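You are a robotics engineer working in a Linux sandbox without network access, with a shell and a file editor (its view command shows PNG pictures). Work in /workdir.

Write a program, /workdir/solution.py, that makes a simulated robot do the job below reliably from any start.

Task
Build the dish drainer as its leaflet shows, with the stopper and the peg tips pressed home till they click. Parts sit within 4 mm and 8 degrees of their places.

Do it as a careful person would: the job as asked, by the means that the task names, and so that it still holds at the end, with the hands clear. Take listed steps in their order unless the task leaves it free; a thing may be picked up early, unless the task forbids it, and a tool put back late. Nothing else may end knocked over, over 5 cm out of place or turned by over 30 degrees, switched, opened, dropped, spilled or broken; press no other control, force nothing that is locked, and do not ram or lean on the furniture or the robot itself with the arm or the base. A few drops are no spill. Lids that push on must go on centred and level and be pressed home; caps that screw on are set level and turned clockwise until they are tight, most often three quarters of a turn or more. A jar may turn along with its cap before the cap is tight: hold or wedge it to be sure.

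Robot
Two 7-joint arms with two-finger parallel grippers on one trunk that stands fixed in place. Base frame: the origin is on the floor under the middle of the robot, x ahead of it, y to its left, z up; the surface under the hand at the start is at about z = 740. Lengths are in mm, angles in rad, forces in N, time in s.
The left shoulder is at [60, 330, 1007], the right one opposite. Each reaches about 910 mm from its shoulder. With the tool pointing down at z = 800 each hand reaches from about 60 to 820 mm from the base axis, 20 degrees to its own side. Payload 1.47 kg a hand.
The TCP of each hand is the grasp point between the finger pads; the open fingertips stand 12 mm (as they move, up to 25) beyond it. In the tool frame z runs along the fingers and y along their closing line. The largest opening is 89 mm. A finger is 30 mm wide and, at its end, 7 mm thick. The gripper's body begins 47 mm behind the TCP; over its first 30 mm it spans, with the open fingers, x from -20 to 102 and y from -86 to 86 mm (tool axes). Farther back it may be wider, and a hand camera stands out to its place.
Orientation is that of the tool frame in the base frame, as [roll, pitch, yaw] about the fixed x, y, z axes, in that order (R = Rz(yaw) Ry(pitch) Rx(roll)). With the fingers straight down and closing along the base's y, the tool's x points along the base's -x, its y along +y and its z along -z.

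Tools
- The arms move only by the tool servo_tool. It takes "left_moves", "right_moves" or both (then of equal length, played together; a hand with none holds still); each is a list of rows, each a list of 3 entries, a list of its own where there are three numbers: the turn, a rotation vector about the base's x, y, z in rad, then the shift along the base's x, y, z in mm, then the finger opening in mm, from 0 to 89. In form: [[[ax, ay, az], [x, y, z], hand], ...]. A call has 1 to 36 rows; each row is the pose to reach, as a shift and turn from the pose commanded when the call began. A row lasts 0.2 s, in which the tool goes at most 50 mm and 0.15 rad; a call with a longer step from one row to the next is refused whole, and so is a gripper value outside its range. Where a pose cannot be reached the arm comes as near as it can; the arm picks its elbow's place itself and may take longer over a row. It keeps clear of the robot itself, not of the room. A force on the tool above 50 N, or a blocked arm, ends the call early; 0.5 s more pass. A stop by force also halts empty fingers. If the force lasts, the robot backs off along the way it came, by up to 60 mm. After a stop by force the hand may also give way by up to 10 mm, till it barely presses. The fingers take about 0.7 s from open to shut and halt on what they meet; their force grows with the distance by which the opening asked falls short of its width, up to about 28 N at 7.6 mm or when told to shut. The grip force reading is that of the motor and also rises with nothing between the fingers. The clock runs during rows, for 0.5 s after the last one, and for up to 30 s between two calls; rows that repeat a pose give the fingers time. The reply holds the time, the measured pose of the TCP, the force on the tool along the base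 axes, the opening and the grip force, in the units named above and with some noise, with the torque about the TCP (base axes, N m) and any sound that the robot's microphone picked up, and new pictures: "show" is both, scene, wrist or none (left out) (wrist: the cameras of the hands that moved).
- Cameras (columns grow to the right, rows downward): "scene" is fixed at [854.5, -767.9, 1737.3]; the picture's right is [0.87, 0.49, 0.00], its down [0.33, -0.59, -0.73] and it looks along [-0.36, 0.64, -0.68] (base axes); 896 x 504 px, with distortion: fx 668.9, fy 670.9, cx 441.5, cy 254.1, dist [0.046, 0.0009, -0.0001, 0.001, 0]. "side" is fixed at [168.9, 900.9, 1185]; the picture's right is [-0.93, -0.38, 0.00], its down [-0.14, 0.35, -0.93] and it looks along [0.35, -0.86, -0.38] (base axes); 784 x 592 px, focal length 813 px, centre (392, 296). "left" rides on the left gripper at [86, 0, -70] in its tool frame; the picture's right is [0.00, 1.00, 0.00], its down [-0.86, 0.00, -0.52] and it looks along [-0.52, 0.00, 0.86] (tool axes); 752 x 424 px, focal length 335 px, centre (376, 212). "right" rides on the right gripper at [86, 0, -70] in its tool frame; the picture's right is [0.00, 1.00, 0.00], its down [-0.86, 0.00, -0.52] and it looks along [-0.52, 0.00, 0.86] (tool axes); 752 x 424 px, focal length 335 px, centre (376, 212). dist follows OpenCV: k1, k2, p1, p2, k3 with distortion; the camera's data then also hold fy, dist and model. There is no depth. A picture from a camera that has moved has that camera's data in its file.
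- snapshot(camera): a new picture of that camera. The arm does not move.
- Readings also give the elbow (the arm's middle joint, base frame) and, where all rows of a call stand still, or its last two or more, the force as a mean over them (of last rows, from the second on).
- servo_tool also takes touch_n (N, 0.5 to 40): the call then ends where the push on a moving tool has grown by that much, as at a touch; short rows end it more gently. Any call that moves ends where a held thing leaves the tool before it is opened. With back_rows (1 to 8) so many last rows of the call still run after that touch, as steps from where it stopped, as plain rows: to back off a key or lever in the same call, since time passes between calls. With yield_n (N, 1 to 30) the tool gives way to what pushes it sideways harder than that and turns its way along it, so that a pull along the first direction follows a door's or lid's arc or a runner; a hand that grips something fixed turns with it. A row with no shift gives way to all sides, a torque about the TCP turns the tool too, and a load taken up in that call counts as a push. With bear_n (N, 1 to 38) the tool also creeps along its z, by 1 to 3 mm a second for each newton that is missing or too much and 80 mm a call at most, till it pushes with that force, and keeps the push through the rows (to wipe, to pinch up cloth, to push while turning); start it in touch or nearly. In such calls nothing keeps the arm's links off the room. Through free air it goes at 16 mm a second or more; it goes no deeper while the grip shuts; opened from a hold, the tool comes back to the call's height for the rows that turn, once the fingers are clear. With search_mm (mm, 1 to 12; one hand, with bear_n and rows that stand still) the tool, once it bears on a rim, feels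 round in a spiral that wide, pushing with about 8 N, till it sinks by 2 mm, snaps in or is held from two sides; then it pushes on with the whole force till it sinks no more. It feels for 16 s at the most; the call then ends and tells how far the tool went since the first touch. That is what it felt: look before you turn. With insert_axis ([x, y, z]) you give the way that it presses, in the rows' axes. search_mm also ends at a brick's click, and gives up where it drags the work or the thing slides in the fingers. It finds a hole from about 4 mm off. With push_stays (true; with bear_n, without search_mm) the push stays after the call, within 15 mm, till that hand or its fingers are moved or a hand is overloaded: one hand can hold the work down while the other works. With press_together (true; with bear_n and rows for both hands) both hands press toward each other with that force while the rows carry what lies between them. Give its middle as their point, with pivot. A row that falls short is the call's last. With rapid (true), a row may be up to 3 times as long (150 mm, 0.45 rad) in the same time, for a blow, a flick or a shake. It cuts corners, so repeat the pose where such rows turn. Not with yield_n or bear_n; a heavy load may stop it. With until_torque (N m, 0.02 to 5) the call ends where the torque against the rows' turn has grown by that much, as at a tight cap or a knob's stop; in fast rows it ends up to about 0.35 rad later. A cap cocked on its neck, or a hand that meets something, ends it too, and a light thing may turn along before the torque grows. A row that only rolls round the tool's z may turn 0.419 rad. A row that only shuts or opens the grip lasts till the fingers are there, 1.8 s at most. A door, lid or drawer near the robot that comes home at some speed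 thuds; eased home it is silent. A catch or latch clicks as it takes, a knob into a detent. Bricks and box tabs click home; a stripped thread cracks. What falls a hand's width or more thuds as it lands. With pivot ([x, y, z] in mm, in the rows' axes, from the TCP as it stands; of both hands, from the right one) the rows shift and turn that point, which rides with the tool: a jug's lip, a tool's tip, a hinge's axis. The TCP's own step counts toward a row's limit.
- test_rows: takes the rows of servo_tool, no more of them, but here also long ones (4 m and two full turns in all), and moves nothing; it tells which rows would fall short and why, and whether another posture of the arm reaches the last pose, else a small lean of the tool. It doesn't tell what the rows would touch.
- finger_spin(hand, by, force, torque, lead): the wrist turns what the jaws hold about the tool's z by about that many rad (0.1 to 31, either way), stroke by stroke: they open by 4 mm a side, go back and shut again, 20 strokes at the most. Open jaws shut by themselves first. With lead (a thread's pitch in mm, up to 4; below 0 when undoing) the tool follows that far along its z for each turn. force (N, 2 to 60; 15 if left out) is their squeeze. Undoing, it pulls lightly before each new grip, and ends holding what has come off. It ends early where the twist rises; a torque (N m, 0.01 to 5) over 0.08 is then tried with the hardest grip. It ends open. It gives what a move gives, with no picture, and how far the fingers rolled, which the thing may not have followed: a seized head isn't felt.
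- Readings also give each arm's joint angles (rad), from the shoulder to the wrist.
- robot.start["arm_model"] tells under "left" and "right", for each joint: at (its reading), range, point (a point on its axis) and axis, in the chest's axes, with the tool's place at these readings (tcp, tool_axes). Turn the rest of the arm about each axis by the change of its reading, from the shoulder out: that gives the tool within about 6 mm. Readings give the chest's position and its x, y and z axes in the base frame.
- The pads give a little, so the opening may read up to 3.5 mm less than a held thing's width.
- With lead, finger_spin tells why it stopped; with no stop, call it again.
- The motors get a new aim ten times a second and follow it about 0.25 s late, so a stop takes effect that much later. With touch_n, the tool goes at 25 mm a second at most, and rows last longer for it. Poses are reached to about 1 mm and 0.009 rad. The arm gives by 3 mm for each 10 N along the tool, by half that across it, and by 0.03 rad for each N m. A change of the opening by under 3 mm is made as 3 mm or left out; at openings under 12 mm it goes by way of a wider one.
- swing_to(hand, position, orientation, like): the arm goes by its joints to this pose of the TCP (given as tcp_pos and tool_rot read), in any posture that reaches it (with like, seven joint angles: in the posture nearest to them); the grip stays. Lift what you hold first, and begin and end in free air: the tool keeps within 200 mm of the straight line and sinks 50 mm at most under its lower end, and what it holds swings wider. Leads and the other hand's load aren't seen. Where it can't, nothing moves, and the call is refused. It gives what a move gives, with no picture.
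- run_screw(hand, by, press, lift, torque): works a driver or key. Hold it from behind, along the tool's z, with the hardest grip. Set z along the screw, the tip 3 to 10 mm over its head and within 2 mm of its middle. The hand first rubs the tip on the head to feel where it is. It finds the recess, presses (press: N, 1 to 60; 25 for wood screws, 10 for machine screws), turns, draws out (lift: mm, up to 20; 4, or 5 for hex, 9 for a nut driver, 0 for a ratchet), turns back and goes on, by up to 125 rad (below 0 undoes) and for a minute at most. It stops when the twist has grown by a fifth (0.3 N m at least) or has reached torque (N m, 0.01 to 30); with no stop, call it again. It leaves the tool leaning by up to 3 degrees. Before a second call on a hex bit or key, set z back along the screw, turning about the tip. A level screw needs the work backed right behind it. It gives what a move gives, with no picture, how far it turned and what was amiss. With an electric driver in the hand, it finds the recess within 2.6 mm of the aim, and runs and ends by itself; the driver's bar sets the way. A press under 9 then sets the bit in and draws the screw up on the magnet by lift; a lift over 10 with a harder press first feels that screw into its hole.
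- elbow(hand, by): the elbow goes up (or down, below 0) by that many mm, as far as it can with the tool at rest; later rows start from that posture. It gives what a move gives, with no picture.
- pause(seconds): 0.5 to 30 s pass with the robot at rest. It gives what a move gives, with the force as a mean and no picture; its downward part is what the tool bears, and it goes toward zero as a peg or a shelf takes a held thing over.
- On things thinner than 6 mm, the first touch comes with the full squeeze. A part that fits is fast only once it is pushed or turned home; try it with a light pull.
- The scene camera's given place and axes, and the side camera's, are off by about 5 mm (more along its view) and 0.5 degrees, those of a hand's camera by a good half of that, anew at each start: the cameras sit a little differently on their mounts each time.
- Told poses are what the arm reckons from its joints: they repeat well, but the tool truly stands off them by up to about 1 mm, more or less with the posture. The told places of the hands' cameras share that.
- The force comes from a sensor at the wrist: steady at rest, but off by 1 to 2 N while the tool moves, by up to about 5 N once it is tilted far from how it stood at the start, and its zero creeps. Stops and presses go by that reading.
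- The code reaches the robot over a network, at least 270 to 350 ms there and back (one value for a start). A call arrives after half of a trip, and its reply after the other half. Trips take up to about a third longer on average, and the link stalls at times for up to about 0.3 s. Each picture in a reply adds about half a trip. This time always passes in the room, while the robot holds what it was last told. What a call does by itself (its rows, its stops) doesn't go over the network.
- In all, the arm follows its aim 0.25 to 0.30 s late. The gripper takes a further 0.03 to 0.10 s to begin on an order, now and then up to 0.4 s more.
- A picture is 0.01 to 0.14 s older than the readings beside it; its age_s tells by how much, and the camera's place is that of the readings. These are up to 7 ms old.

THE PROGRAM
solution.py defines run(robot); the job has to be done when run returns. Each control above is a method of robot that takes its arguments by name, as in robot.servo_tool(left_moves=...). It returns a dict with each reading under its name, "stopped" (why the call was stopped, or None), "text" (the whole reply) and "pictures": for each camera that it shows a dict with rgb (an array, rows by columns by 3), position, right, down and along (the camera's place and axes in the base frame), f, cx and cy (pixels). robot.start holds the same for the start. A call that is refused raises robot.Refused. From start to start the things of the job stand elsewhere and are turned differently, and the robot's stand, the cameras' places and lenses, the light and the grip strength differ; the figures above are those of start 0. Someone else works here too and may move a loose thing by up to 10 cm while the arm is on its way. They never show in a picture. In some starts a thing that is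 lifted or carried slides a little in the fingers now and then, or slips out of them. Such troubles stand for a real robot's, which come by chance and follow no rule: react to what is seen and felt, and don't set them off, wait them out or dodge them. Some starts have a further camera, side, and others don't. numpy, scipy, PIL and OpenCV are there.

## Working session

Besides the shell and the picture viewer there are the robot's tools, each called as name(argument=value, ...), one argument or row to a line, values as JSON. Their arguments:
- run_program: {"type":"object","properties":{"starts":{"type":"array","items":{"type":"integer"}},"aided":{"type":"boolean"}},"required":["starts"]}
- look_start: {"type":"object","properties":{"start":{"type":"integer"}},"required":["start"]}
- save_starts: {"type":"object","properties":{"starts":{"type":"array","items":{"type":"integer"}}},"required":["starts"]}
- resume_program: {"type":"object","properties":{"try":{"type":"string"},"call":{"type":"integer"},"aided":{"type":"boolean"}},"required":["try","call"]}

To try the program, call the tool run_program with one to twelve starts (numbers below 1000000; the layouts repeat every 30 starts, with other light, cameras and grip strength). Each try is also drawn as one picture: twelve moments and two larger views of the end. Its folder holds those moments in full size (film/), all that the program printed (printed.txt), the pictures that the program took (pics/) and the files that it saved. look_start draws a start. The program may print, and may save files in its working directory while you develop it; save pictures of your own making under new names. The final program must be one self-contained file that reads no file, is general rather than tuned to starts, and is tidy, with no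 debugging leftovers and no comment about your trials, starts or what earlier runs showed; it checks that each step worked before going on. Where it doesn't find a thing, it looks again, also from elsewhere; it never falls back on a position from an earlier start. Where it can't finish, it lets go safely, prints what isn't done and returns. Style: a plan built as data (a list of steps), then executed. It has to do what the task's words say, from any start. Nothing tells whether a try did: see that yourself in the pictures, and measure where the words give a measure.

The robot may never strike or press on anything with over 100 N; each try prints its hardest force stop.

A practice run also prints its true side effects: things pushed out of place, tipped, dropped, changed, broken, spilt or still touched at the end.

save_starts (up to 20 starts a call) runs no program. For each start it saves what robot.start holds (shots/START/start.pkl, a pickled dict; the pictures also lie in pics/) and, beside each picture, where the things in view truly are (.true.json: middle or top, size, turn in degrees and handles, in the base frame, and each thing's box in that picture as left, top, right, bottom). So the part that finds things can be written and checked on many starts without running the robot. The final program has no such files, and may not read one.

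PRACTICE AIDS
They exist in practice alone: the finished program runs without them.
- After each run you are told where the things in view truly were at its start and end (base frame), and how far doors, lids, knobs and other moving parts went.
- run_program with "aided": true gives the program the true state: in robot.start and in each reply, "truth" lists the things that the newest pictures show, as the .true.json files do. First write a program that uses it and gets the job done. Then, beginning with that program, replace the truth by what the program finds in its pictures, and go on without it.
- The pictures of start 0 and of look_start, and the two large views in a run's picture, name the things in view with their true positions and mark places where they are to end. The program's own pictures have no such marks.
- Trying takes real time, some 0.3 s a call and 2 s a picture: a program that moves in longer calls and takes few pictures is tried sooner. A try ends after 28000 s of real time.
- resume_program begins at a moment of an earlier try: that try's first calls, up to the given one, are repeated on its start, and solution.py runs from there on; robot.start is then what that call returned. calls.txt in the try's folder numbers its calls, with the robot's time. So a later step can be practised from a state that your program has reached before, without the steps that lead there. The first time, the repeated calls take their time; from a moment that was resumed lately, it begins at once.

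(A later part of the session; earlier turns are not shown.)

```bash
cd /workdir; cat src/40_hand.py src/50_plan.py src/60_room.py
```

```text
# ---------------------------------------------------------------- the hands

class Trouble(Exception):
    """Something did not go as planned."""


class Stuck(Trouble):
    """An arm cannot go on from where it is."""


def heading_of(tool):
    """The way a tool's camera side faces, from its closing line."""
    return math.atan2(tool[0, 1], -tool[1, 1])


def raised(T, by):
    return shift(z=by) @ T


class Hand:
    """An arm with its gripper and camera. T is the measured pose of its tool, aim the commanded one.

    errors holds the calibration: the camera's twist on its mount, then the offset of each joint.
    The tool truly stands off its told pose by bias.
    """

    def __init__(self, robot, name, side):
        self.robot, self.name, self.side = robot, name, side
        start = robot.start
        self.chest, self.model = pose(start["chest position"], np.transpose(start["chest axes"])), start["arm_model"][name]
        self.shoulder = apply(self.chest, self.model["point"][0])
        self.heard, self.other, self.errors = "", None, np.zeros(len(ARM_DOUBT))
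        self.read(start)
        self.aim, self.asked = self.T, min(self.opening, 89.0)
        camera = start["pictures"][name]
        axes = Rotation.from_matrix(np.array([camera["right"], camera["down"], camera["along"]]).T)
        self.mount = inverse(self.T) @ pose(camera["position"], axes.as_matrix())
        self.home = upright(*self.shoulder + (250, 215 * side, 10), 40 * DEG * side) @ FINGERS_DOWN

    def read(self, reply):
        def reading(name):
            return np.array(reply[f"{self.name}_{name}"], float)

        self.opening, self.force = float(reading("opening")), reading("ft_force")
        self.elbow, self.joints = reading("elbow"), reading("joint angles")
        self.told = pose(reading("tcp_pos"), Rotation.from_euler("xyz", reading("tool_rot")).as_matrix())
        self.bias = twist(self.sway(self.told) @ self.errors[6:])
        self.T = self.told @ self.bias
        forearm = self.wrist(self.T) - self.elbow
        self.wound = np.abs(self.joints[[0, 2, 4]]).max() > 1.45 or self.joints[5] < 0
        rough = math.atan2(forearm[1], forearm[0]) + self.side * self.joints[6]
        self.heading = rough + wrap(heading_of(self.T) - rough)
        self.heard += " " + str(reply.get("heard", ""))

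    def sway(self, frame):
        """How a small turn of each joint twists a frame that rides on the tool: 6 x 7."""
        link, columns = inverse(frame) @ self.chest, []
        for at, point, axis, angle in zip(*(np.array(self.model[key]) for key in ("at", "point", "axis")), self.joints):
            way = link[:3, :3] @ axis
            columns.append(np.r_[np.cross(apply(link, point), way), way])
            link = link @ shift(*point) @ turn(*axis * (angle - at)) @ shift(*-point)
        return np.transpose(columns)

    def boxes(self):
        return ([box.moved(self.T) for box in finger_boxes(self.opening) + body_boxes(self.opening)]
                + [Box.along(self.wrist(self.T), self.elbow, 55)])

    @staticmethod
    def wrist(tool):
        return apply(tool, (0, 0, -247))

    def facing(self, point):
        x, y, _ = point - self.shoulder
        return math.atan2(y, x)

    def bearing(self, tool):
        return self.facing(self.wrist(tool))

    def spin(self, tool):
        """How far the wrist is wound from its middle."""
        return wrap(heading_of(tool) - self.bearing(tool))

    def reach(self, tool):
        """How far the arm is from being stretched, and from being folded up."""
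        x, y, z = apply(inverse(tool), self.shoulder) + (0, 0, 247)
        span = math.hypot(math.hypot(x, y) - 76, z)
        return 644 - span, span - 235

    def within_reach(self, tool):
        """The nearest pose at the same height that the arm reaches with ease."""
        for _ in range(60):
            far, near = self.reach(tool)
            if min(far, near) > 8:
                break
            tool = shift(*unit((tool[:3, 3] - self.shoulder) * (1, 1, 0)) * math.copysign(5, far - near)) @ tool
        return tool

    def leg(self, start, heading, end):
        """The pose as a function of the share of the way, and the turn in all. The wrist never winds past its end."""
        swing = wrap(heading_of(end) - heading)
        if abs(swing) > 0.3:
            swing = self.bearing(end) + self.spin(end) - heading
        lean = rotvec(inverse(start) @ turn(z=-swing) @ end)

        def at(share):
            rotation = (turn(z=share * swing) @ start @ turn(*share * lean))[:3, :3]
            return pose(start[:3, 3] + share * (end[:3, 3] - start[:3, 3]), rotation)

        return at, swing, abs(swing) + norm(lean)

    def poses(self, waypoints, step, start=None):
        """Poses along the waypoints, at most step apart: a list for each leg."""
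        here, heading = (self.aim, self.heading) if start is None else (start, self.bearing(start) + self.spin(start))
        legs = []
        for there in waypoints:
            at, swing, angle = self.leg(here, heading, there)
            n = 1 + int((norm(there[:3, 3] - here[:3, 3]) + 110 * angle) / step)
            legs.append([at((k + 1) / n) for k in range(n)])
            here, heading = there, heading + swing
        return legs

    def rows(self, poses):
        start, *poses = [self.aim, *poses] @ inverse(self.bias)
        return [[rotvec(T @ inverse(start)).tolist(), (T[:3, 3] - start[:3, 3]).tolist(), self.asked] for T in poses]

    def can_follow(self, waypoints):
        poses = sum(self.poses(waypoints, 200), [])
        rows, last = self.rows(poses), np.zeros(3)
        for row in rows:
            axis = unit(np.array(row[0]))
            last = row[0] + axis * 2 * math.pi * round((last - row[0]) @ axis / (2 * math.pi))
            row[0] = last.tolist()
        return "fall short" not in self.robot.test_rows(**{f"{self.name}_moves": rows[:36]})["text"]

    def play(self, poses, **options):
        """One call of the servo. Tells whether it ran to its end."""
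        end = poses[-1] @ inverse(self.bias)
        reply = self.robot.servo_tool(**{f"{self.name}_moves": self.rows(poses)}, **options)
        self.read(reply)
        off = untwist(inverse(end) @ self.told)
        if reply["stopped"] or "bear_n" in options or norm(off[:3]) > 3 or norm(off[3:]) > 0.03:
            self.aim = self.T
        else:
            self.aim = end @ twist(0.2 * off * (norm(self.force) < 3)) @ self.bias
        return not reply["stopped"]

    def is_at(self, target, slack=1):
        return norm(self.T[:3, 3] - target[:3, 3]) < 4 * slack and norm(rotvec(inverse(target) @ self.T)) < 0.04 * min(slack, 2)

    def move(self, target, step=45.0):
        """Go straight to a pose through free air, easing in and out."""
        for _ in range(2):
            at, _, angle = self.leg(self.aim, self.heading, target)
            distance = norm(target[:3, 3] - self.aim[:3, 3])
            calls = 1 + int(max(angle / 2.8, distance / (21 * step)))
            n = 1 + int(1.5 * max(distance / step, angle / 0.14) / calls)
            shares = np.minimum(np.arange(1, n + 2) / n, 1)
            for k in range(calls):
                if not self.play([at((k + s * s * (3 - 2 * s)) / calls) for s in shares]):
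                    raise Trouble(f"the {self.name} hand was stopped on its way")
                if not self.is_at(at((k + 1) / calls), 4):
                    break
            if self.is_at(target):
                return
        raise Stuck(f"the {self.name} hand fell short of its aim")

    def follow(self, waypoints):
        for waypoint in waypoints:
            self.move(waypoint)

    def feel(self, target, force, step=4.0):
        """Go slowly to a pose. Tells whether it got there without meeting this force."""
        at = self.leg(self.aim, self.heading, target)[0]
        n = min(36, 1 + int(norm(target[:3, 3] - self.aim[:3, 3]) / step))
        return self.play([at((k + 1) / n) for k in range(n)], touch_n=force)

    def press(self, force):
        """Bear straight down with this force, and ease off again."""
        self.play([self.aim] * 7, bear_n=force, insert_axis=[0, 0, -1])

    def grip(self, opening, at=None):
        self.asked = float(min(max(opening, 0), 89))
        self.play([self.aim if at is None else at] * 4)

    def look(self):
        return View(self, self.robot.snapshot(camera=self.name)["pictures"][self.name])

    def viewpoint(self, target, distance, heading=0.0, tilt=0.0):
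        """The tool pose from which the camera looks straight at a point."""
        tool = turn(z=heading) @ turn(y=-tilt) @ FINGERS_DOWN
        return shift(*target - apply(tool @ self.mount, (0, 0, distance))) @ tool

    def unwind(self):
        """At home, take the posture from which the most is in reach."""
        told = self.home @ inverse(self.bias)
        with suppress(self.robot.Refused):
            self.read(self.robot.swing_to(
                hand=self.name, position=told[:3, 3].tolist(), like=[-0.7, -0.3, 0, 2.15, 0, 1.25, 0],
                orientation=Rotation.from_matrix(told[:3, :3]).as_euler("xyz").tolist()))
            self.aim = told @ self.bias

    def clearance(self, tool, opening, cloud, load=()):
        """The least distance between a cloud of points and the hand, its load and its forearm at this pose."""
        local = apply(inverse(tool), cloud)
        boxes = finger_boxes(opening) + body_boxes(opening) + list(load)
        ahead = max(box.T[2, 3] + norm(box.half) for box in boxes)
        near = local[(np.abs(local[:, :2]) < 160).all(axis=1) & (local[:, 2] < ahead + 30)]
        gap = min([40.0] + [box.distance(near).min() for box in boxes if len(near)])
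        wrist = self.wrist(tool)
        high, arm = cloud[cloud[:, 2] > min(wrist[2], self.shoulder[2]) - 110] - wrist, self.shoulder - wrist
        if len(high):
            along = np.clip(high @ arm / (arm @ arm), 0, 1)
            gap = min(gap, np.linalg.norm(high - along[:, None] * arm, axis=1).min() - 65)
        return float(gap)


# ---------------------------------------------------------------- the plan

@dataclass(eq=False)
class Step:
    """Put a part at its place on the tray. It meets its seat entry above that; on lists the steps it rests on."""
    words: str
    kind: Kind
    place: np.ndarray
    entry: float
    on: tuple = ()
    press: float = 12.0
    clicks: bool = False


STOPPER_STEP = Step("stopper in the drain", STOPPER, upright(*DRAIN, 5.5), 4.7, press=30, clicks=True)
RAIL_STEPS = tuple(Step(f"rail {k + 1} on its pins", RAIL, upright(RAIL_X, y, FLOOR), 14) for k, y in enumerate((RAIL_Y, -RAIL_Y)))
HOOP_STEPS = tuple(Step(f"hoop {k + 1} in the rails", HOOP, upright(RAIL_X + x, 0, FLOOR, math.pi / 2), 20, RAIL_STEPS)
                   for k, x in enumerate(HOLES))
HOLDER_STEP = Step("cutlery holder in its seat", HOLDER, upright(*SEAT, FLOOR, math.pi / 2), 9.5)
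DIVIDER_STEPS = tuple(Step(f"divider {k + 1} in the holder", DIVIDER, HOLDER_STEP.place @ upright(x, 0, 4.3, math.pi / 2), 96, (HOLDER_STEP,))
                      for k, x in enumerate((18, -18)))
PEG_STEPS = tuple(Step(f"peg {k + 1} in its socket", PEG, upright(*p, FLOOR), 23) for k, p in enumerate(SOCKETS))
TIP_STEPS = tuple(Step(f"tip {k + 1} on its peg", TIP, peg.place @ shift(z=102), 13, (peg,), press=30, clicks=True)
                  for k, peg in enumerate(PEG_STEPS))

PLAN = [STOPPER_STEP, *RAIL_STEPS, *HOOP_STEPS, HOLDER_STEP, *DIVIDER_STEPS, *PEG_STEPS, *TIP_STEPS]


# ---------------------------------------------------------------- what stands where, and the ways between

WORK_AREA = (170, -540), (970, 570)
STOCK = [(RAIL, 2), (HOLDER, 1), (HOOP_RACK, 1), (PEG_BLOCK, 1), (STOPPER, 1), (TIP, 3)]


def doubt(across, height=0.3, lean=0.0, yaw=0.0):
    """The doubt about a standing thing's pose, from mm and degrees."""
    return np.array([across, across, height, lean * DEG, lean * DEG, yaw * DEG])


def level(T):
    """The pose stood upright."""
    return upright(*T[:3, 3], yaw_of(T))


class Room:
    """The things that are known, the hands' poses that went badly, and the berths: where loose parts stood on the table."""

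    def __init__(self):
        self.tray, self.things, self.shunned, self.berths = None, [], [], []

    def boxes(self, *without):
        return [box for thing in self.things if thing not in without for box in thing.boxes()]

    def cloud(self, *without):
        return np.vstack([apply(thing.T, thing.kind.skin) for thing in self.things if thing not in without])

    def obstacles(self, hand, load):
        return np.vstack([self.cloud(load)] + [box.skin(25) for box in hand.other.boxes()])

    def all(self, kind):
        return [thing for thing in self.things if thing.kind is kind]

    def is_vacant(self, kind, T, *without, give=1.5):
        points = apply(T, kind.skin[::1 + len(kind.skin) // 400])
        return kind.bottom(T) > TABLE_Z - 1 - give and all(box.distance(points).min() > -give for box in self.boxes(*without))

    def refresh(self, thing, views, sigma, frame=None):
        """Measure a thing anew about where it was, and give the fit."""
        sigma = sigma * (1, 1, 1, 1, 1, bool(thing.kind.folds) or frame is not None)
        found = fit(thing.kind, thing.T, views, sigma, frame, self.boxes(thing))
        if found.proves(thing.kind):
            thing.T = found.T
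        return found

    def carried_by(self, host):
        return [thing for thing in self.things if thing.host is host]

    def sightings(self, kind, survey, yaws, without, leniency):
        """Yields the poses at which the survey shows a thing of this kind that is not known yet, the clearest first."""
        sigma, hiding = doubt(3, yaw=2 if kind.folds else 0), self.boxes(*without)
        likely = (T for _, T in islice(survey.search(kind, yaws=yaws), 80) if self.is_vacant(kind, T, *without))
        for _ in range(4):
            fits = [fit(kind, T, survey.views, sigma, hiding=hiding) for T in islice(likely, 6)]
            for found in sorted(fits, key=Fit.merit, reverse=True):
                if found.proves(kind, leniency) and self.is_vacant(kind, found.T, *without):
                    yield found.T

    def locate(self, thing, survey, yaws=None, leniency=1.0):
        """Find a thing in a survey; a rack counts only if its parts are seen in it. Tells whether it was found."""
        kind, parts = thing.kind, self.carried_by(thing)

        def fullness(T):
            hiding = [box.moved(T) for box in kind.solids]
            return np.mean([fit(part.kind, T @ part.local, survey.views, doubt(1, lean=1), hiding=hiding).support for part in parts])

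        for T in self.sightings(kind, survey, yaws, [thing] + parts, leniency):
            if kind in RACKED and parts:
                score, T = max(((fullness(T @ half), T @ half) for half in kind.turns()), key=lambda pair: pair[0])
                if score < 0.3:
                    continue
            thing.T = T
            return True
        return False

    def settle(self, thing, views, guesses, spread):
        """The best fit of a part that may lie any way, from guesses that are off by about spread."""
        kind, hiding = thing.kind, self.boxes(thing)
        sigma = np.r_[np.ones(3), np.full(3, 2 / kind.size) * (1, 1, bool(kind.folds))]
        for share, keep in ((1, 6), (0.6, 3), (0.25, 1)):
            fits = [fit(kind, T, views, share * spread * sigma, T @ kind.middle, hiding) for T in guesses]
            fits = sorted((f for f in fits if self.is_vacant(kind, f.T, thing, *self.all(LEAFLET), give=1 + spread)),
                          key=Fit.gain, reverse=True)[:keep]
            guesses = [f.T for f in fits]
        return fits[0] if fits else Fit(thing.T)

    def hunches(self, kind, views, middle):
        """Yields lists of poses at which the views may show a fallen part, the lowest attitudes first."""
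        if kind is HOOP:
            yield Survey(views, middle[:2] - 330, middle[:2] + 330).wires(hoop_wire(17, 6), self.boxes())
        rests = kind.rests()
        searches = [(views, rests[:3] + [pose()])]
        searches += [([view], [raised(rest, lift) for rest in rests]) for lift in (0, 30) for view in views[:2] if kind is not HOOP]
        for group, poses in searches:
            survey = Survey(group, middle[:2] - 250, middle[:2] + 250)
            hints = [hint for T in poses for hint in islice(survey.search(kind, T), 3) if self.is_vacant(kind, hint[1], give=7)]
            yield [T for _, T in sorted(hints, key=lambda hint: -hint[0])[:16]]

    def discover(self, thing, views, middle):
        """The best fit that the views give of a part that may lie anywhere about a point."""
        best = self.settle(thing, views, [thing.T], 5)
        for guesses in self.hunches(thing.kind, views, middle):
            if best.merit() > 0.6:
                break
            best = max(best, self.settle(thing, views, guesses, 5), key=Fit.gain)
            print("   tier", len(guesses), xyy(best.T @ thing.kind.middle), round(best.support, 2), best.count)  #D
        return best

    def revise(self, views, middle):
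        """Bring what stands around a point up to date."""
        survey = Survey(views, middle[:2] - 330, middle[:2] + 330)
        for thing in self.things:
            if not thing.host and thing.stands() and norm(thing.T[:3, 3] - middle) < 250:
                if self.refresh(thing, views, doubt(1.5, yaw=0.7)).disproves(thing.kind):
                    self.locate(thing, survey, yaw_of(thing.T) + np.arange(-35, 35) * DEG if thing.kind.folds == 1 else None)

    def spot(self, kind, survey, yaws=None, leniency=1.0):
        """Add one more thing of a kind, if the survey shows it."""
        thing = Thing(kind, pose())
        family = [thing] + [Thing(k, local, thing) for k, local in RACKED.get(kind, ())]
        self.things += family
        if self.locate(thing, survey, yaws, leniency):
            self.berths += [thing.T[:3, 3]] if kind.grasps else []
            return thing
        del self.things[-len(family):]
        return None

    def strain(self, hand, tool, lift):
        """What it costs the arm to be at this pose and to rise from it."""
        (far, near), (far_up, near_up) = hand.reach(tool), hand.reach(raised(tool, lift))
        ease, spin = min(far, near, far_up, near_up), abs(hand.spin(tool))
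        if ease < -3 or min(far, near) < 0 or spin > 130 * DEG:
            return math.inf
        shunned = sum(5 for other, T in self.shunned if other is hand and norm(untwist(inverse(T) @ tool) / (40, 40, 40, .5, .5, .5)) < 1)
        across = max(0, -hand.side * tool[1, 3] - 60) / 100
        return (spin / 1.3) ** 2 + max(0, 40 - ease) / 15 + max(0, -hand.reach(raised(tool, lift + 90))[0]) / 30 + across + shunned

    def skirtings(self, start, end):
        """Ways between two points, first those that keep off the tray, where a small part that fell would be hard to get at."""
        start, end = apply(inverse(self.tray.T), [start, end])
        hazards = (post(180, 110, 0, 2 * end[2]), 8), (post(28, 54, 0, 2 * end[2], *SEAT), 24)
        ways = [[start, *corners, (end[0], side * (110 + wide), end[2]), end] for wide, side, n in product((35, 15), (1, -1), range(3))
                for corners in permutations(oblong(215, 110 + wide, end[2]), n)]

        def cost(way):
            points = np.linspace(way[:-1], way[1:], 40)
            risk = sum(weight * np.clip(1 - box.distance(points) / 30, 0, 1).mean(axis=0) for box, weight in hazards)
            return np.linalg.norm(np.diff(way, axis=0), axis=1) @ (1 + risk)

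        return [apply(self.tray.T, way) for way in sorted([[start, end]] + ways, key=cost)]

    def crossings(self, hand, start, end, load):
        """Yields level ways from one pose to another, the best first."""
        line = hand.poses([end], 5, start)[0]
        for points in self.skirtings(start[:3, 3], end[:3, 3])[:12] if load and load.kind.small else ():
            run = np.cumsum(np.linalg.norm(np.diff(points, axis=0), axis=1))
            yield [pose(point, line[int(far / (run[-1] + 1) * len(line))][:3, :3]) for point, far in zip(points[1:-1], run)] + [end]
        yield [end]
        for pull in (80, 160, -80):
            yield [shift(x=-pull) @ line[len(line) // 2], end]

    def route(self, hand, start, target, opening, load=None, held=None):
        """Waypoints from start to target, up, across and down, as low as is safe. load is held at that pose in the tool."""
        cloud, boxes = self.obstacles(hand, load), [box.moved(held) for box in load.kind.solids] if load else []

        def free(start, way, least):
            ease = min(0, *hand.reach(start)) - 3
            return all(min(hand.reach(T)) >= ease and hand.clearance(T, opening, cloud, boxes) >= least
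                       for leg in hand.poses(way, 20 if least >= 10 else 7, start) for T in leg)

        def climb(T, height):
            least = min(10, hand.clearance(T, opening, cloud, boxes) - 1.5)
            for aside in [np.zeros(3), *circle(40, 0, n=8), *circle(90, 0, n=8)]:
                low = shift(*aside) @ T
                way = [low, hand.within_reach(raised(low, height - T[2, 3]))]
                if free(T, way, least) and hand.clearance(way[1], opening, cloud, boxes) >= 20:
                    return way
            return None

        def lowered(way):
            """A small part bounces far, so it is kept low till the last leg."""
            for drop in (100, 75, 50, 25) if load and load.kind.small else ():
                low = [raised(T, -drop) for T in way[1:-1]] + way[-2:-1]
                if len(low) > 2 and low[0][2, 3] > way[0][2, 3] - 3 and free(way[0], low, 15):
                    return way[:1] + low + way[-1:]
            return way

        base = max(max(T[2, 3], T[2, 3] + TABLE_Z + 60 - lowest(boxes + finger_boxes(opening), T)) for T in (start, target))
        for height in base + np.arange(0, 260, 25):
            up, down = climb(start, height), climb(target, height)
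            for across in self.crossings(hand, up[1], down[1], load) if up and down else ():
                if free(up[1], across, 20):
                    way = [start] + lowered(up + across) + [down[0], target]
                    return [b for a, b in zip(way, way[1:]) if not np.allclose(a, b, atol=1e-3)]
        raise Stuck(f"there is no free way for the {hand.name} hand")
```

```bash
cd /workdir; cat src/65_choice.py
```

```text
# ---------------------------------------------------------------- which hand takes a part, and how

@dataclass
class Handling:
    """How a hand takes a part: pick and place are its like poses at either end.

    place is None if the part is to be passed on; meeting is the other hand's pose if it comes from there.
    A part that lies badly is only set down again, at the pose rest, or only pushed along by the shift way.
    """
    cost: float
    hand: Hand
    grasp: Grasp
    pick: np.ndarray
    place: np.ndarray = None
    meeting: np.ndarray = None
    rest: np.ndarray = None
    way: np.ndarray = None


def by_cost(option):
    return option.cost


class Planner:
    """Chooses the grasps that bring a part to its goal."""
    LIMIT = 40.0

    def __init__(self, room, hands, thing, goal, entry):
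        self.room, self.hands, self.thing, self.kind = room, hands, thing, thing.kind
        self.goal, self.entry, self.cloud = level(goal), entry, room.cloud(thing)

    def best_turn(self, hand, grasp, T, turns, lift, limit):
        """The cheapest of a part's like poses for this grasp, and its cost."""
        best = limit, None
        jaws = Box.between((-PAD_HALF, -grasp.opening / 2, -20), (PAD_HALF, grasp.opening / 2, fingertip(grasp.width) - 3))
        options = [(self.room.strain(hand, T @ half @ grasp.tool, lift), half) for half in turns]
        for cost, half in sorted(options, key=lambda option: option[0]):
            if cost >= best[0]:
                break
            tools = [raised(T @ half @ grasp.tool, up) for up in (0, lift / 2, lift)]
            tools += [] if grasp.usual else [T @ half @ grasp.backed(by) for by in (20, 40, 60)]
            gap = min(hand.clearance(tool, grasp.opening, self.cloud, () if grasp.usual else [jaws]) for tool in tools)
            cost += 12 / min(gap, 12) - 1 if gap > 1 else 11 + (1 - gap) * (8 if self.kind.small else 1)
            if gap > (-2.5 if grasp.usual else 0.3) and cost < best[0]:
                best = cost, half
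        return best

    def placing(self, hand, grasp, limit):
        """The cost of putting the part down with this grasp, and its turn there."""
        more = 0
        if not grasp.usual:
            tilt = tilt_of(grasp.tool)
            more = 2 * slant(tilt) + 10 * abs(grasp.tool[2, 1])
            if not -46 < tilt < 76:
                return limit, None
        lift = max(self.entry + 25, self.kind.lift(grasp))
        cost, place = self.best_turn(hand, grasp, self.goal, self.kind.turns(), lift, limit - more)
        return more + cost, place

    def first(self):
        """The best way to take the part from where it is."""
        usual = self.thing.stands() and self.usual_pick()
        if usual and (usual.cost < 15 or not self.kind.small):
            return usual
        return min(filter(None, [usual, self.odd_pick(), self.standing_up(), self.pushing()]), key=by_cost, default=None)

    def usual_pick(self):
        best, limit = None, self.LIMIT
        for grasp, hand in product(sorted(self.kind.grasps, key=by_cost), self.hands):
            cost, pick = self.best_turn(hand, grasp, level(self.thing.T), self.kind.turns(), self.kind.lift(grasp), limit - grasp.cost)
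            more, place = (0, None) if pick is None else self.placing(hand, grasp, limit - grasp.cost - cost)
            if place is not None:
                limit = grasp.cost + cost + more
                best = Handling(limit, hand, grasp, pick, place)
        return best

    def picks(self, grasps):
        """The ways to take the part as it lies with one of these grasps, the cheapest first."""
        picks = []
        for grasp, hand in product(grasps, self.hands):
            cost, pick = self.best_turn(hand, grasp, self.thing.T, [pose()], self.kind.lift(grasp), self.LIMIT)
            if pick is not None:
                picks.append(Handling(grasp.cost + cost, hand, grasp, pick))
        return sorted(picks, key=by_cost)

    @cached_property
    def odd_picks(self):
        return self.picks(self.kind.odd_grasps(self.thing.T))

    def odd_pick(self):
        best, limit, passings = None, 2 * self.LIMIT, 0
        for option in self.odd_picks:
            more, place = self.placing(option.hand, option.grasp, limit - option.cost)
            if place is not None:
                limit = option.cost + more
                best = replace(option, cost=limit, place=place)
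            if not self.kind.small and option.cost + 3 < limit and passings < 20:
                passings += 1
                for onward in self.passes(option.hand, option.grasp, limit - option.cost)[:1]:
                    limit = option.cost + onward.cost
                    best = replace(option, cost=limit)
        return best

    def standing_up(self):
        """The best way to set a small part down on a free berth, as upright as the wrist allows."""
        kind, options = self.kind, []
        picks = self.odd_picks or self.picks(kind.rough_grasps(self.thing.T)) if kind.small else []
        for option, tilt in product(picks, range(-45, 61, 15)):
            tool, grasp = turn(y=-tilt * DEG) @ FINGERS_DOWN, option.grasp
            T = tool @ inverse(grasp.tool)
            floor = min(kind.bottom(T), lowest(finger_boxes(grasp.width), tool), lowest(body_boxes(grasp.opening), tool) - 6)
            cost = option.cost + 10 + slant(tilt) / 3 + (8 if grasp.rough else lean_of(T) / DEG / 5) + (kind.bottom(T) - floor) / 2
            options.append(replace(option, cost=cost, rest=shift(*-T[:2, 3], -floor) @ T))
        for option in sorted(options, key=by_cost):
            rests = [upright(*berth, option.hand.facing(berth) + spin * DEG) @ option.rest
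                     for berth in self.room.berths for spin in (0, 45, -45)]
            rests = [rest for rest in rests if np.linalg.norm(self.cloud - rest[:3, 3], axis=1).min() > 35]
            cost, rest = self.best_turn(option.hand, option.grasp, pose(), rests, 40, 8)
            if rest is not None:
                return replace(option, cost=option.cost + cost, rest=rest)
        return None

    def slides(self):
        """For each way in which the part is free to slide: what that gains in room for the fingers, its heading and how far."""
        T, kind, middle = self.thing.T, self.kind, self.thing.middle()
        own, berths = apply(T, kind.skin[::1 + len(kind.skin) // 200]), np.array(self.room.berths)
        boxes = [Box(box.T, np.maximum(box.half, 3)) for box in self.room.boxes(self.thing)
                 if box.distance(own).min() < 130 and box.skin(999)[:, 2].max() > kind.bottom(T) + 3]
        fingers = [apply(T @ grasp.tool, oblong(PAD_HALF, grasp.opening / 2 + 5, fingertip(grasp.width) - 3))
                   for grasp in kind.odd_grasps(T, tilts=[0], depths=[0], spares=[13])] or [own]

        def gaps(points):
            return np.min([np.full(points.shape[:-1], 20.0)] + [box.distance(points) for box in boxes], axis=0)

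        def room(way):
            return gaps(fingers + way).min(axis=1).max() + gaps(own + way).mean() / 4

        axis, clear, found = max(T[:3, :3].T, key=lambda axis: norm(axis[:2])), own[gaps(own) > -0.5], []
        for heading in math.atan2(axis[1], axis[0]) + np.arange(16) * math.pi / 8:
            ahead, options = turn(z=heading)[:3, 0], []
            for far in range(5, 101, 5):
                if (gaps(clear + far * ahead) < -1.5).any() or middle[0] + far * ahead[0] < min(middle[0] - 5, berths[:, 0].min()):
                    break
                inward = far * ahead @ unit(berths.mean(axis=0) - middle)
                options.append((room(far * ahead) - room(0 * ahead) + inward / 80 - far / 40, heading, far))
            found += sorted(options[2:])[-1:]
        return sorted(found, reverse=True)

    def pushing(self):
        """The best way to push a part that lies too close to other things into the open, with the fingers nearly shut."""
        thing, kind, opening = self.thing, self.kind, 6
        own = apply(thing.T, kind.skin)
        heights = np.arange(kind.bottom(thing.T) + 0.5, own[:, 2].max() - 2, 4)
        for gain, heading, far in [] if thing.host or (thing.stands() and kind.height > 30) else self.slides():
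            frame = upright(*thing.middle()[:2], 0, heading)
            behind = min(x for x, y, _ in apply(inverse(frame), own) if abs(y) < 16) - 19
            way, options = (far + 4) * frame[:3, 0], []
            for height, quarter, hand in product(heights, range(4), self.hands):
                tool = frame @ upright(behind, 0, height + fingertip(opening), quarter * math.pi / 2) @ FINGERS_DOWN
                cost = max(self.room.strain(hand, shift(*share * way) @ tool, 40) for share in (0, 1)) + (height - heights[0]) / 4
                options.append(Handling(cost, hand, Grasp(inverse(thing.T) @ tool, opening, opening, 0, usual=False), pose(), way=way))
            for option in sorted((option for option in options if option.cost < self.LIMIT), key=by_cost):
                tool, hand = thing.T @ option.grasp.tool, option.hand
                tools = (raised(shift(*share * way) @ tool, up) for share, up in product(np.linspace(0, 1, 5), (0, 40)))
                if hand.clearance(tool, opening, own) > 1 and all(hand.clearance(T, opening, self.cloud) > 0.3 for T in tools):
                    return replace(option, cost=option.cost + (60 if gain < 4 else 45 if kind.small else 20) + 10 * thing.pushes)
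        return None

    @cached_property
    def takings(self):
        """The grasps with which a hand may take the part over: to put it down, or to pass it back."""
        kind, options = self.kind, []
        likes = kind.turns()[::1 if kind.folds else 3]
        likes += [like @ kind.flip for like in likes if kind.reversible]
        for hand, grasp in product(self.hands, kind.grasps):
            cost, place = self.placing(hand, grasp, self.LIMIT)
            options += [Handling(grasp.cost + cost, hand, grasp, like, place) for like in likes if place is not None]
        for hand, side in product(self.hands, (1, -1)):
            lying = shift(z=2 * TABLE_Z) @ turn(x=side * math.pi / 2)
            options += [Handling(grasp.cost + 8, hand, grasp, pose()) for grasp in kind.odd_grasps(lying, (0, 30, -30), [6], [13])]
        return sorted(options, key=by_cost)

    def passes(self, giver, hold, limit, last=False):
        """Ways for the other hand to take over from this grasp, the cheapest first."""
        found = []
        body = np.vstack([box.skin(12) for box in finger_boxes(hold.opening) + body_boxes(hold.opening)])
        for option in self.takings:
            if option.hand is giver or option.cost >= limit or (last and option.place is None):
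                continue
            boxes = finger_boxes(option.grasp.opening) + body_boxes(option.grasp.opening)
            points = apply(inverse(option.pick @ option.grasp.tool) @ hold.tool, body)
            gap = min(box.distance(points).min() for box in boxes)
            if gap < 10:
                continue
            cost, meeting = self.meeting(giver, hold.tool, option.pick @ option.grasp.tool)
            cost += option.cost + 60 / min(gap, 40)
            if option.place is None and cost < limit:
                cost += min([back.cost for back in self.passes(option.hand, option.grasp, limit - cost, last=True)], default=math.inf)
            if cost < limit:
                found.append(replace(option, cost=cost, meeting=meeting))
                limit = min(limit, cost + 2)
        return sorted(found, key=by_cost)

    def lowered(self, handling, held):
        """The giver's pose for a meeting, as near over the table as there is room for."""
        taker, grasp = handling.hand, handling.grasp
        for drop in (150, 120, 90, 60, 30):
            giving = raised(handling.meeting, -drop)
            tools = [(taker.other, giving)] + [(taker, giving @ held @ handling.pick @ grasp.backed(by)) for by in (0, 60)]
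            load = [box.moved(held) for box in self.kind.solids]
            if (lowest(load, giving) > TABLE_Z + 50 and taker.other.clearance(giving, 0, self.cloud, load) > 25
                    and all(self.room.strain(hand, tool, 0) < 6 and hand.clearance(tool, 60, self.cloud) > 25
                            and lowest(body_boxes(60), tool) > TABLE_Z + 60 for hand, tool in tools)):
                return giving
        return handling.meeting

    def meeting(self, giver, giving, taking):
        """The easiest pose before the chest for a hand that gives a part, and its cost; the grasps are in the part's frame."""
        angle, normal = math.acos(np.clip(giving[:3, 2] @ taking[:3, 2], -1, 1)), np.cross(giving[:3, 2], taking[:3, 2])
        normal = unit(normal + 1e-4 * giving[:3, 1])
        between = pose((giving[:3, 3] + taking[:3, 3]) / 2, np.c_[normal, np.cross(giving[:3, 2], normal), giving[:3, 2]])
        facing = turn(z=(1 - giver.side) * math.pi / 2) @ FINGERS_DOWN
        best = math.inf, None
        for yaw, forward, share in product((0, -30, 30), (0, 25, 50), (1 / 2, 1 / 3, 2 / 3)):
            part = (upright(giver.shoulder[0] + 380, 0, giver.shoulder[2], yaw * DEG) @ turn(y=-forward * DEG)
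                    @ facing @ turn(x=-share * angle) @ inverse(between))
            tools = (giver, part @ giving), (giver.other, part @ taking)
            cost = sum(self.room.strain(hand, tool, 0) + 3 * tool[2, 1] ** 4 + max(0, -tool[2, 0]) for hand, tool in tools)
            if cost < best[0]:
                best = cost, part @ giving
        return best
```

```bash
cd /workdir; sed -n 1,310p src/70_job.py
```

```text
# ---------------------------------------------------------------- the job

LOOKOUTS = [np.array([x, y, TABLE_Z]) for x in (420, 740) for y in (0, -320, 320)]


class Job:
    def __init__(self, robot):
        self.robot = robot
        self.hands = left, right = Hand(robot, "left", 1), Hand(robot, "right", -1)
        left.other, right.other = right, left
        self.room, self.placed, self.pressed_home = Room(), {}, set()

    @property
    def tray(self):
        return self.room.tray

    def load(self, hand):
        return next(iter(self.room.carried_by(hand)), None)

    def way(self, hand, target):
        if not self.tray:
            return [target]
        load = self.load(hand)
        return self.room.route(hand, hand.aim, target, max(hand.opening, hand.asked), load, load and load.local)

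    def park(self, hand):
        for _ in range(6):
            if hand.is_at(hand.home):
                return
            try:
                hand.follow(self.way(hand, hand.home))
                return hand.unwind()
            except Stuck:
                self.sidestep(hand)
        raise Stuck(f"the {hand.name} hand cannot get home")

    def sidestep(self, hand):
        """Take a step that a stuck arm can still take, towards home if possible."""
        load = self.load(hand)
        cloud, boxes = self.room.obstacles(hand, load), [box.moved(load.local) for box in load.kind.solids] if load else []
        steps = [shift(*way) @ hand.aim for way in circle(100, 0, n=8)] + hand.poses([hand.home], 150)[0][:1]
        for step in sorted(steps, key=lambda T: norm(T[:3, 3] - hand.home[:3, 3])):
            if all(hand.clearance(T, hand.asked, cloud, boxes) > 5 for T in hand.poses([step], 10)[0]) and hand.can_follow([step]):
                return hand.move(step)

    def travel(self, hand, target):
        if not self.load(hand.other):
            self.park(hand.other)
        if hand.wound and not self.load(hand):
            self.park(hand)
        way = self.way(hand, target)
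        if way and not hand.can_follow(way):
            self.park(hand)
            way = self.way(hand, target)
        hand.follow(way)

    def try_travel(self, hand, target, margin=15):
        """Go to a pose if that is in reach and clear by this margin. Tells whether the hand is there."""
        load = self.load(hand)
        if min(hand.reach(target)) < 0 or hand.clearance(target, max(hand.opening, hand.asked), self.room.obstacles(hand, load)) < margin:
            return False
        with suppress(Trouble, self.robot.Refused):
            if hand.wound and not load:
                self.park(hand)
            for _ in range(2):
                way = self.way(hand, target)
                if not way or hand.can_follow(way):
                    hand.follow(way)
                    return True
                if hand.is_at(hand.home):
                    break
                self.park(hand)
        return False

    def look_at(self, hand, point, distance, heading=0.0, tilt=0.0):
        self.travel(hand, hand.within_reach(hand.viewpoint(point, distance, heading, tilt * DEG)))
        return hand.look()

    def review(self, point, distance):
        """Pictures of a point from up to four sides, taken from this distance where there is room for it."""
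        hand, views = min(self.hands, key=lambda h: norm(h.shoulder - point)), []
        try:
            self.park(hand.other)
        except Trouble:
            hand = hand.other
        hand.asked = 89.0
        for spin, tilt in ((0, 31), (60, 8), (-60, 8), (20, 55)):
            heading = hand.facing(point) + hand.side * spin * DEG
            for farther in (0, 50, 100, 160):
                tool = hand.within_reach(hand.viewpoint(point, distance + farther, heading, tilt * DEG))
                if self.try_travel(hand, tool, 25):
                    views.append(hand.look())
                    break
        return views

    def survey(self):
        """Find the tray and everything around it."""
        room, views = self.room, []
        for hand in self.hands:
            hand.asked = 14.0
            self.park(hand)
        for heading in (0, -20, 20):
            views += [self.look_at(hand, (x, y * hand.side, TABLE_Z), distance, heading * DEG, tilt) for hand in self.hands
                      for x, y, distance, tilt in ((400, 370, 400, 31), (400, 150, 400, 31), (700, 130, 430, 51), (700, 340, 430, 51))]
            room.tray = room.spot(TRAY, Survey(views, *WORK_AREA), np.arange(-125, -55, 1.0) * DEG, leniency=1.6)
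            if self.tray:
                break
        else:
            raise Trouble("the tray is nowhere to be seen")
        views += [view for hand in self.hands[::-1] for view in self.circle_tray(hand)]
        self.tray.T = fit(TRAY, self.tray.T, views, doubt(5, 1, 0.1, 1), hands=self.hands).T
        behind = apply(self.tray.T, (0, 200, 0))[:2]
        room.spot(LEAFLET, Survey(views, behind - (130, 230), behind + (260, 230)), yaw_of(self.tray.T) + np.arange(-30, 30, 1.0) * DEG)
        for point in [None] + LOOKOUTS:
            survey = Survey(views if point is None else self.review(point, 330), *WORK_AREA)
            for kind, wanted in STOCK:
                for _ in range(wanted - len(room.all(kind))):
                    room.spot(kind, survey)
            if all(len(room.all(kind)) == wanted for kind, wanted in STOCK):
                return

    def circle_tray(self, hand):
        """Pictures of the tray from postures that differ enough to calibrate the hand."""
        middle = self.tray.T[:3, 3]
        return [self.look_at(hand, middle, distance, hand.facing(middle) + hand.side * spin * DEG, tilt)
                for distance, spin, tilt in ((310, -95, 0), (300, -30, 25), (310, 95, 0), (330, 20, 55))]

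    def model_tray(self):
        """The holder covers the rim of its seat; from then on the parts on the tray count among its edges."""
        edges = [replace(edge, pieces=[apply(thing.local, piece) for piece in edge.pieces])
                 for thing in self.placed.values() if thing.kind in (RAIL, HOLDER, PEG) for edge in thing.kind.edges]
        self.tray.kind = replace(TRAY, edges=TRAY.edges[:-1] + edges) if HOLDER_STEP in self.placed else TRAY

    def follow_tray(self, view):
        seen = fit(self.tray.kind, self.tray.T, [view], doubt(1, 0.2, yaw=0.2), hiding=self.room.boxes(self.tray))
        if seen.count >= 100 and seen.support >= (0.6 if self.tray.kind is TRAY else 0.5):
            self.tray.T = seen.T
        elif seen.count >= 200 and seen.support < 0.25:
            raise Trouble("the tray is not where it was")

    def check_tray(self):
        """Measure the tray anew from several sides, and give the pictures."""
        tray, views = self.tray, self.review(self.tray.T[:3, 3], 340)
        if views:
            for spread in (5, 1.5):
                found = self.room.refresh(tray, views, doubt(spread, yaw=spread / 3))
            print("  tray", xyy(tray.T), round(found.support, 2), found.count)  #D
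            if found.disproves(TRAY):
                self.room.revise(views, tray.T[:3, 3])
        return views

    def view_from_aside(self, hand, point):
        """A list with a picture of a point at a hand, taken along its closing line by the other hand; empty if none can be had."""
        other, options = hand.other, []
        for distance, side, angle, (about, tilt) in product((320, 390, 460), (1, -1), (50, 75, 120), ((0, -20), (180, 80))):
            tool = other.viewpoint(point, distance, heading_of(hand.T) + (side * angle + about) * DEG, tilt * DEG)
            options.append((distance / 100 + abs(angle - 90) / 45 + self.room.strain(other, tool, 0), tool))
        for cost, tool in sorted(options, key=lambda option: option[0]):
            if cost < math.inf and self.try_travel(other, tool):
                view = other.look()
                seen = fit(self.tray.kind, self.tray.T, [view], doubt(1.5, 0.5, yaw=0.3), hiding=self.room.boxes(self.tray))
                if seen.is_sure() and norm(seen.T[:3, 3] - self.tray.T[:3, 3]) > 3:
                    self.tray.T = seen.T
                elif seen.proves(TRAY):
                    view.T = self.tray.T @ inverse(seen.T) @ view.T
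                self.park(other)
                return [view]
        return []

    def goal(self, step):
        """The place of a step's part, going by the parts that it rests on."""
        nominal = self.tray.T @ step.place
        offs = [untwist(inverse(nominal) @ self.placed[under].T @ inverse(under.place) @ step.place)
                for under in step.on if under in self.placed]
        return nominal @ twist(np.mean(offs, axis=0)) if offs else nominal

    def is_home(self, step, thing, slack=0.0):
        """Whether a part is at its place. One that has to click is there only once it has clicked."""
        off = inverse(self.goal(step) @ step.kind.middle) @ thing.T @ step.kind.middle
        askew = abs(wrap(yaw_of(off), math.pi)) if step.kind.folds else 0
        near = norm(off[:2, 3]) < 4 + slack and -6 < off[2, 3] < 2.5 + slack and max(askew, lean_of(off)) < 7 * DEG
        return near and (step in self.pressed_home or not step.clicks)

    def recognise(self, thing, views):
        """Look for a part in the free places of the racks and of the tray. Tells whether it is in one."""
        room, kind = self.room, thing.kind
        seats = [(rack, rack.T @ half @ local) for rack in room.things for k, local in RACKED.get(rack.kind, ()) if k is kind
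                 for half in rack.kind.turns()]
        seats += [(self.tray, self.goal(step)) for step in PLAN if step.kind is kind and step not in self.placed]
        fits = [(fit(kind, T, views, doubt(0.7, 3, 1.5, 0.5 * bool(kind.folds)), hiding=room.boxes()), host) for host, T in seats
                if all(norm(other.T[:3, 3] - T[:3, 3]) > 10 for other in room.all(kind))]
        found, host = max(fits, key=lambda pair: pair[0].merit(), default=(Fit(thing.T), None))
        if found.is_sure():
            thing.attach(host)
            thing.T = found.T
        return found.is_sure()

    def inspect(self, kind, T):
        """Look from close by how a part lies, and give the fit."""
        room, thing = self.room, Thing(kind, T)
        room.things.append(thing)
        views = self.review(thing.middle(), max(190, 1.4 * kind.size))
        room.things.remove(thing)
        if not views:
            return Fit(T)
        guesses = [T, T @ kind.flip]
        if kind.small:
            guesses += [upright(*thing.middle(), yaw * DEG) @ turn(y=lean * DEG) @ inverse(kind.middle)
                        for lean in (0, 45, 90, 115) for yaw in (range(0, 360, 30) if lean else [0])]
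        found = room.settle(thing, views, guesses, 2.5)
        frame = shift(*apply(found.T, kind.middle[:3, 3]))
        flat = fit(kind, kind.laid_flat(found.T), views, doubt(1.5, 1.5, yaw=1.5), frame, room.boxes())
        print("   inspected", xyy(found.T @ kind.middle), round(found.support, 2), found.count, 'flat', round(flat.support,2))  #D
        if found.count and flat.support > found.support - 0.04:
            found = flat
        NOTES.append((kind.name,found.T,[v.n for v in views],[(t.kind.name,t.T) for t in room.things]))  #D
        return replace(found, T=found.T @ kind.flip) if kind.reversible and found.T[2, 2] < 0 else found

    def search(self, thing):
        """Look for a part around its last place, then all over the table. Tells whether it was found."""
        room, best = self.room, Fit(thing.T)
        thing.attach(None)
        room.things = [other for other in room.things if other is not thing]
        for point in [np.r_[thing.middle()[:2], TABLE_Z]] + LOOKOUTS:
            views = self.review(point, 350)
            if not views:
                continue
            room.revise(views, point)
            views = [view.ignoring(room.things) for view in views]
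            NOTES.append((thing.kind.name,thing.T,[v.n for v in views],[(t.kind.name,t.T) for t in room.things]))  #D
            if self.recognise(thing, views):
                break
            hunch = room.discover(thing, views, point)
            if hunch.proves(thing.kind):
                best = max(best, self.inspect(thing.kind, hunch.T), key=Fit.merit)
            if best.is_sure():
                thing.T = best.T
                break
        else:
            thing.T = best.T
            if not best.proves(thing.kind, 0.85):
                print(f"  Setback: the {thing.kind.name} is nowhere to be seen.")
                return False
        room.things.append(thing)
        print("  FOUND", thing.kind.name, xyy(thing.T @ thing.kind.middle), thing.host and thing.host.kind.name)  #D
        for step in PLAN:
            if step.kind is thing.kind and step not in self.placed and self.is_home(step, thing, 1.5):
                thing.attach(self.tray)
                self.placed[step] = thing
        return True

    def loose(self, kind):
        """The parts still to be placed: first those fallen onto the tray, then those that stand ready, then the rest."""
        def rank(thing):
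            x, y, _ = apply(inverse(self.tray.T), thing.middle())
            return 0 if abs(x) < 200 and abs(y) < 130 else 1 if thing.stands() else 2

        things = [thing for thing in self.room.all(kind) if thing not in self.placed.values()]
        return sorted(things, key=lambda thing: (rank(thing), thing.T[0, 3]))

    def choose(self, step):
        """The part to take for a step, and how; where there is no way, the part to look for."""
        things, options = self.loose(step.kind), []
        for thing in things:
            handling = Planner(self.room, self.hands, thing, self.goal(step), step.entry).first()
            if handling and handling.cost < 28:
                return thing, handling
            options += [(thing, handling)] if handling else []
        missing = things[0] if things else Thing(step.kind, self.tray.T)
        return min(options, key=lambda option: option[1].cost, default=(missing, None))

    def handle(self, step, thing, handling):
        """One go at a part. Whatever comes of it, the hands are empty afterwards."""
        attempts = [Attempt(self, step, thing, handling)]
        try:
            if handling.way is not None:
                attempts[0].push(handling.way)
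            elif handling.rest is not None:
                attempts[0].pick()
                attempts[0].berth = handling.rest
            else:
                attempts[0].pick()
                while attempts[-1].turn is None:
                    attempts.append(attempts[-1].offer(last=len(attempts) > 1))
                    attempts[-1].pick(giver=attempts[-2])
                attempts[-1].put()
                attempts[-1].let_go()
                self.placed[step] = thing
        except (Trouble, self.robot.Refused) as trouble:
            print(f"  Setback: {trouble}.")
        for attempt in attempts[::-1]:
            with suppress(Trouble, self.robot.Refused):
                attempt.leave()

    def carry_out(self, step):
        """Have goes at a step till it is done, and look for the part anew after each that fails."""
        idle = 0
        for _ in range(10):
            if step in self.placed or idle > 2 or any(under not in self.placed for under in step.on):
                return
            print(step.words)
            self.model_tray()
            thing, handling = self.choose(step)
            idle = 0 if handling else idle + 1
            if handling:
                self.handle(step, thing, handling)
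            else:
                print(f"  Setback: there is no {step.kind.name} that can be taken.")
            if step not in self.placed:
                self.check_tray()
```

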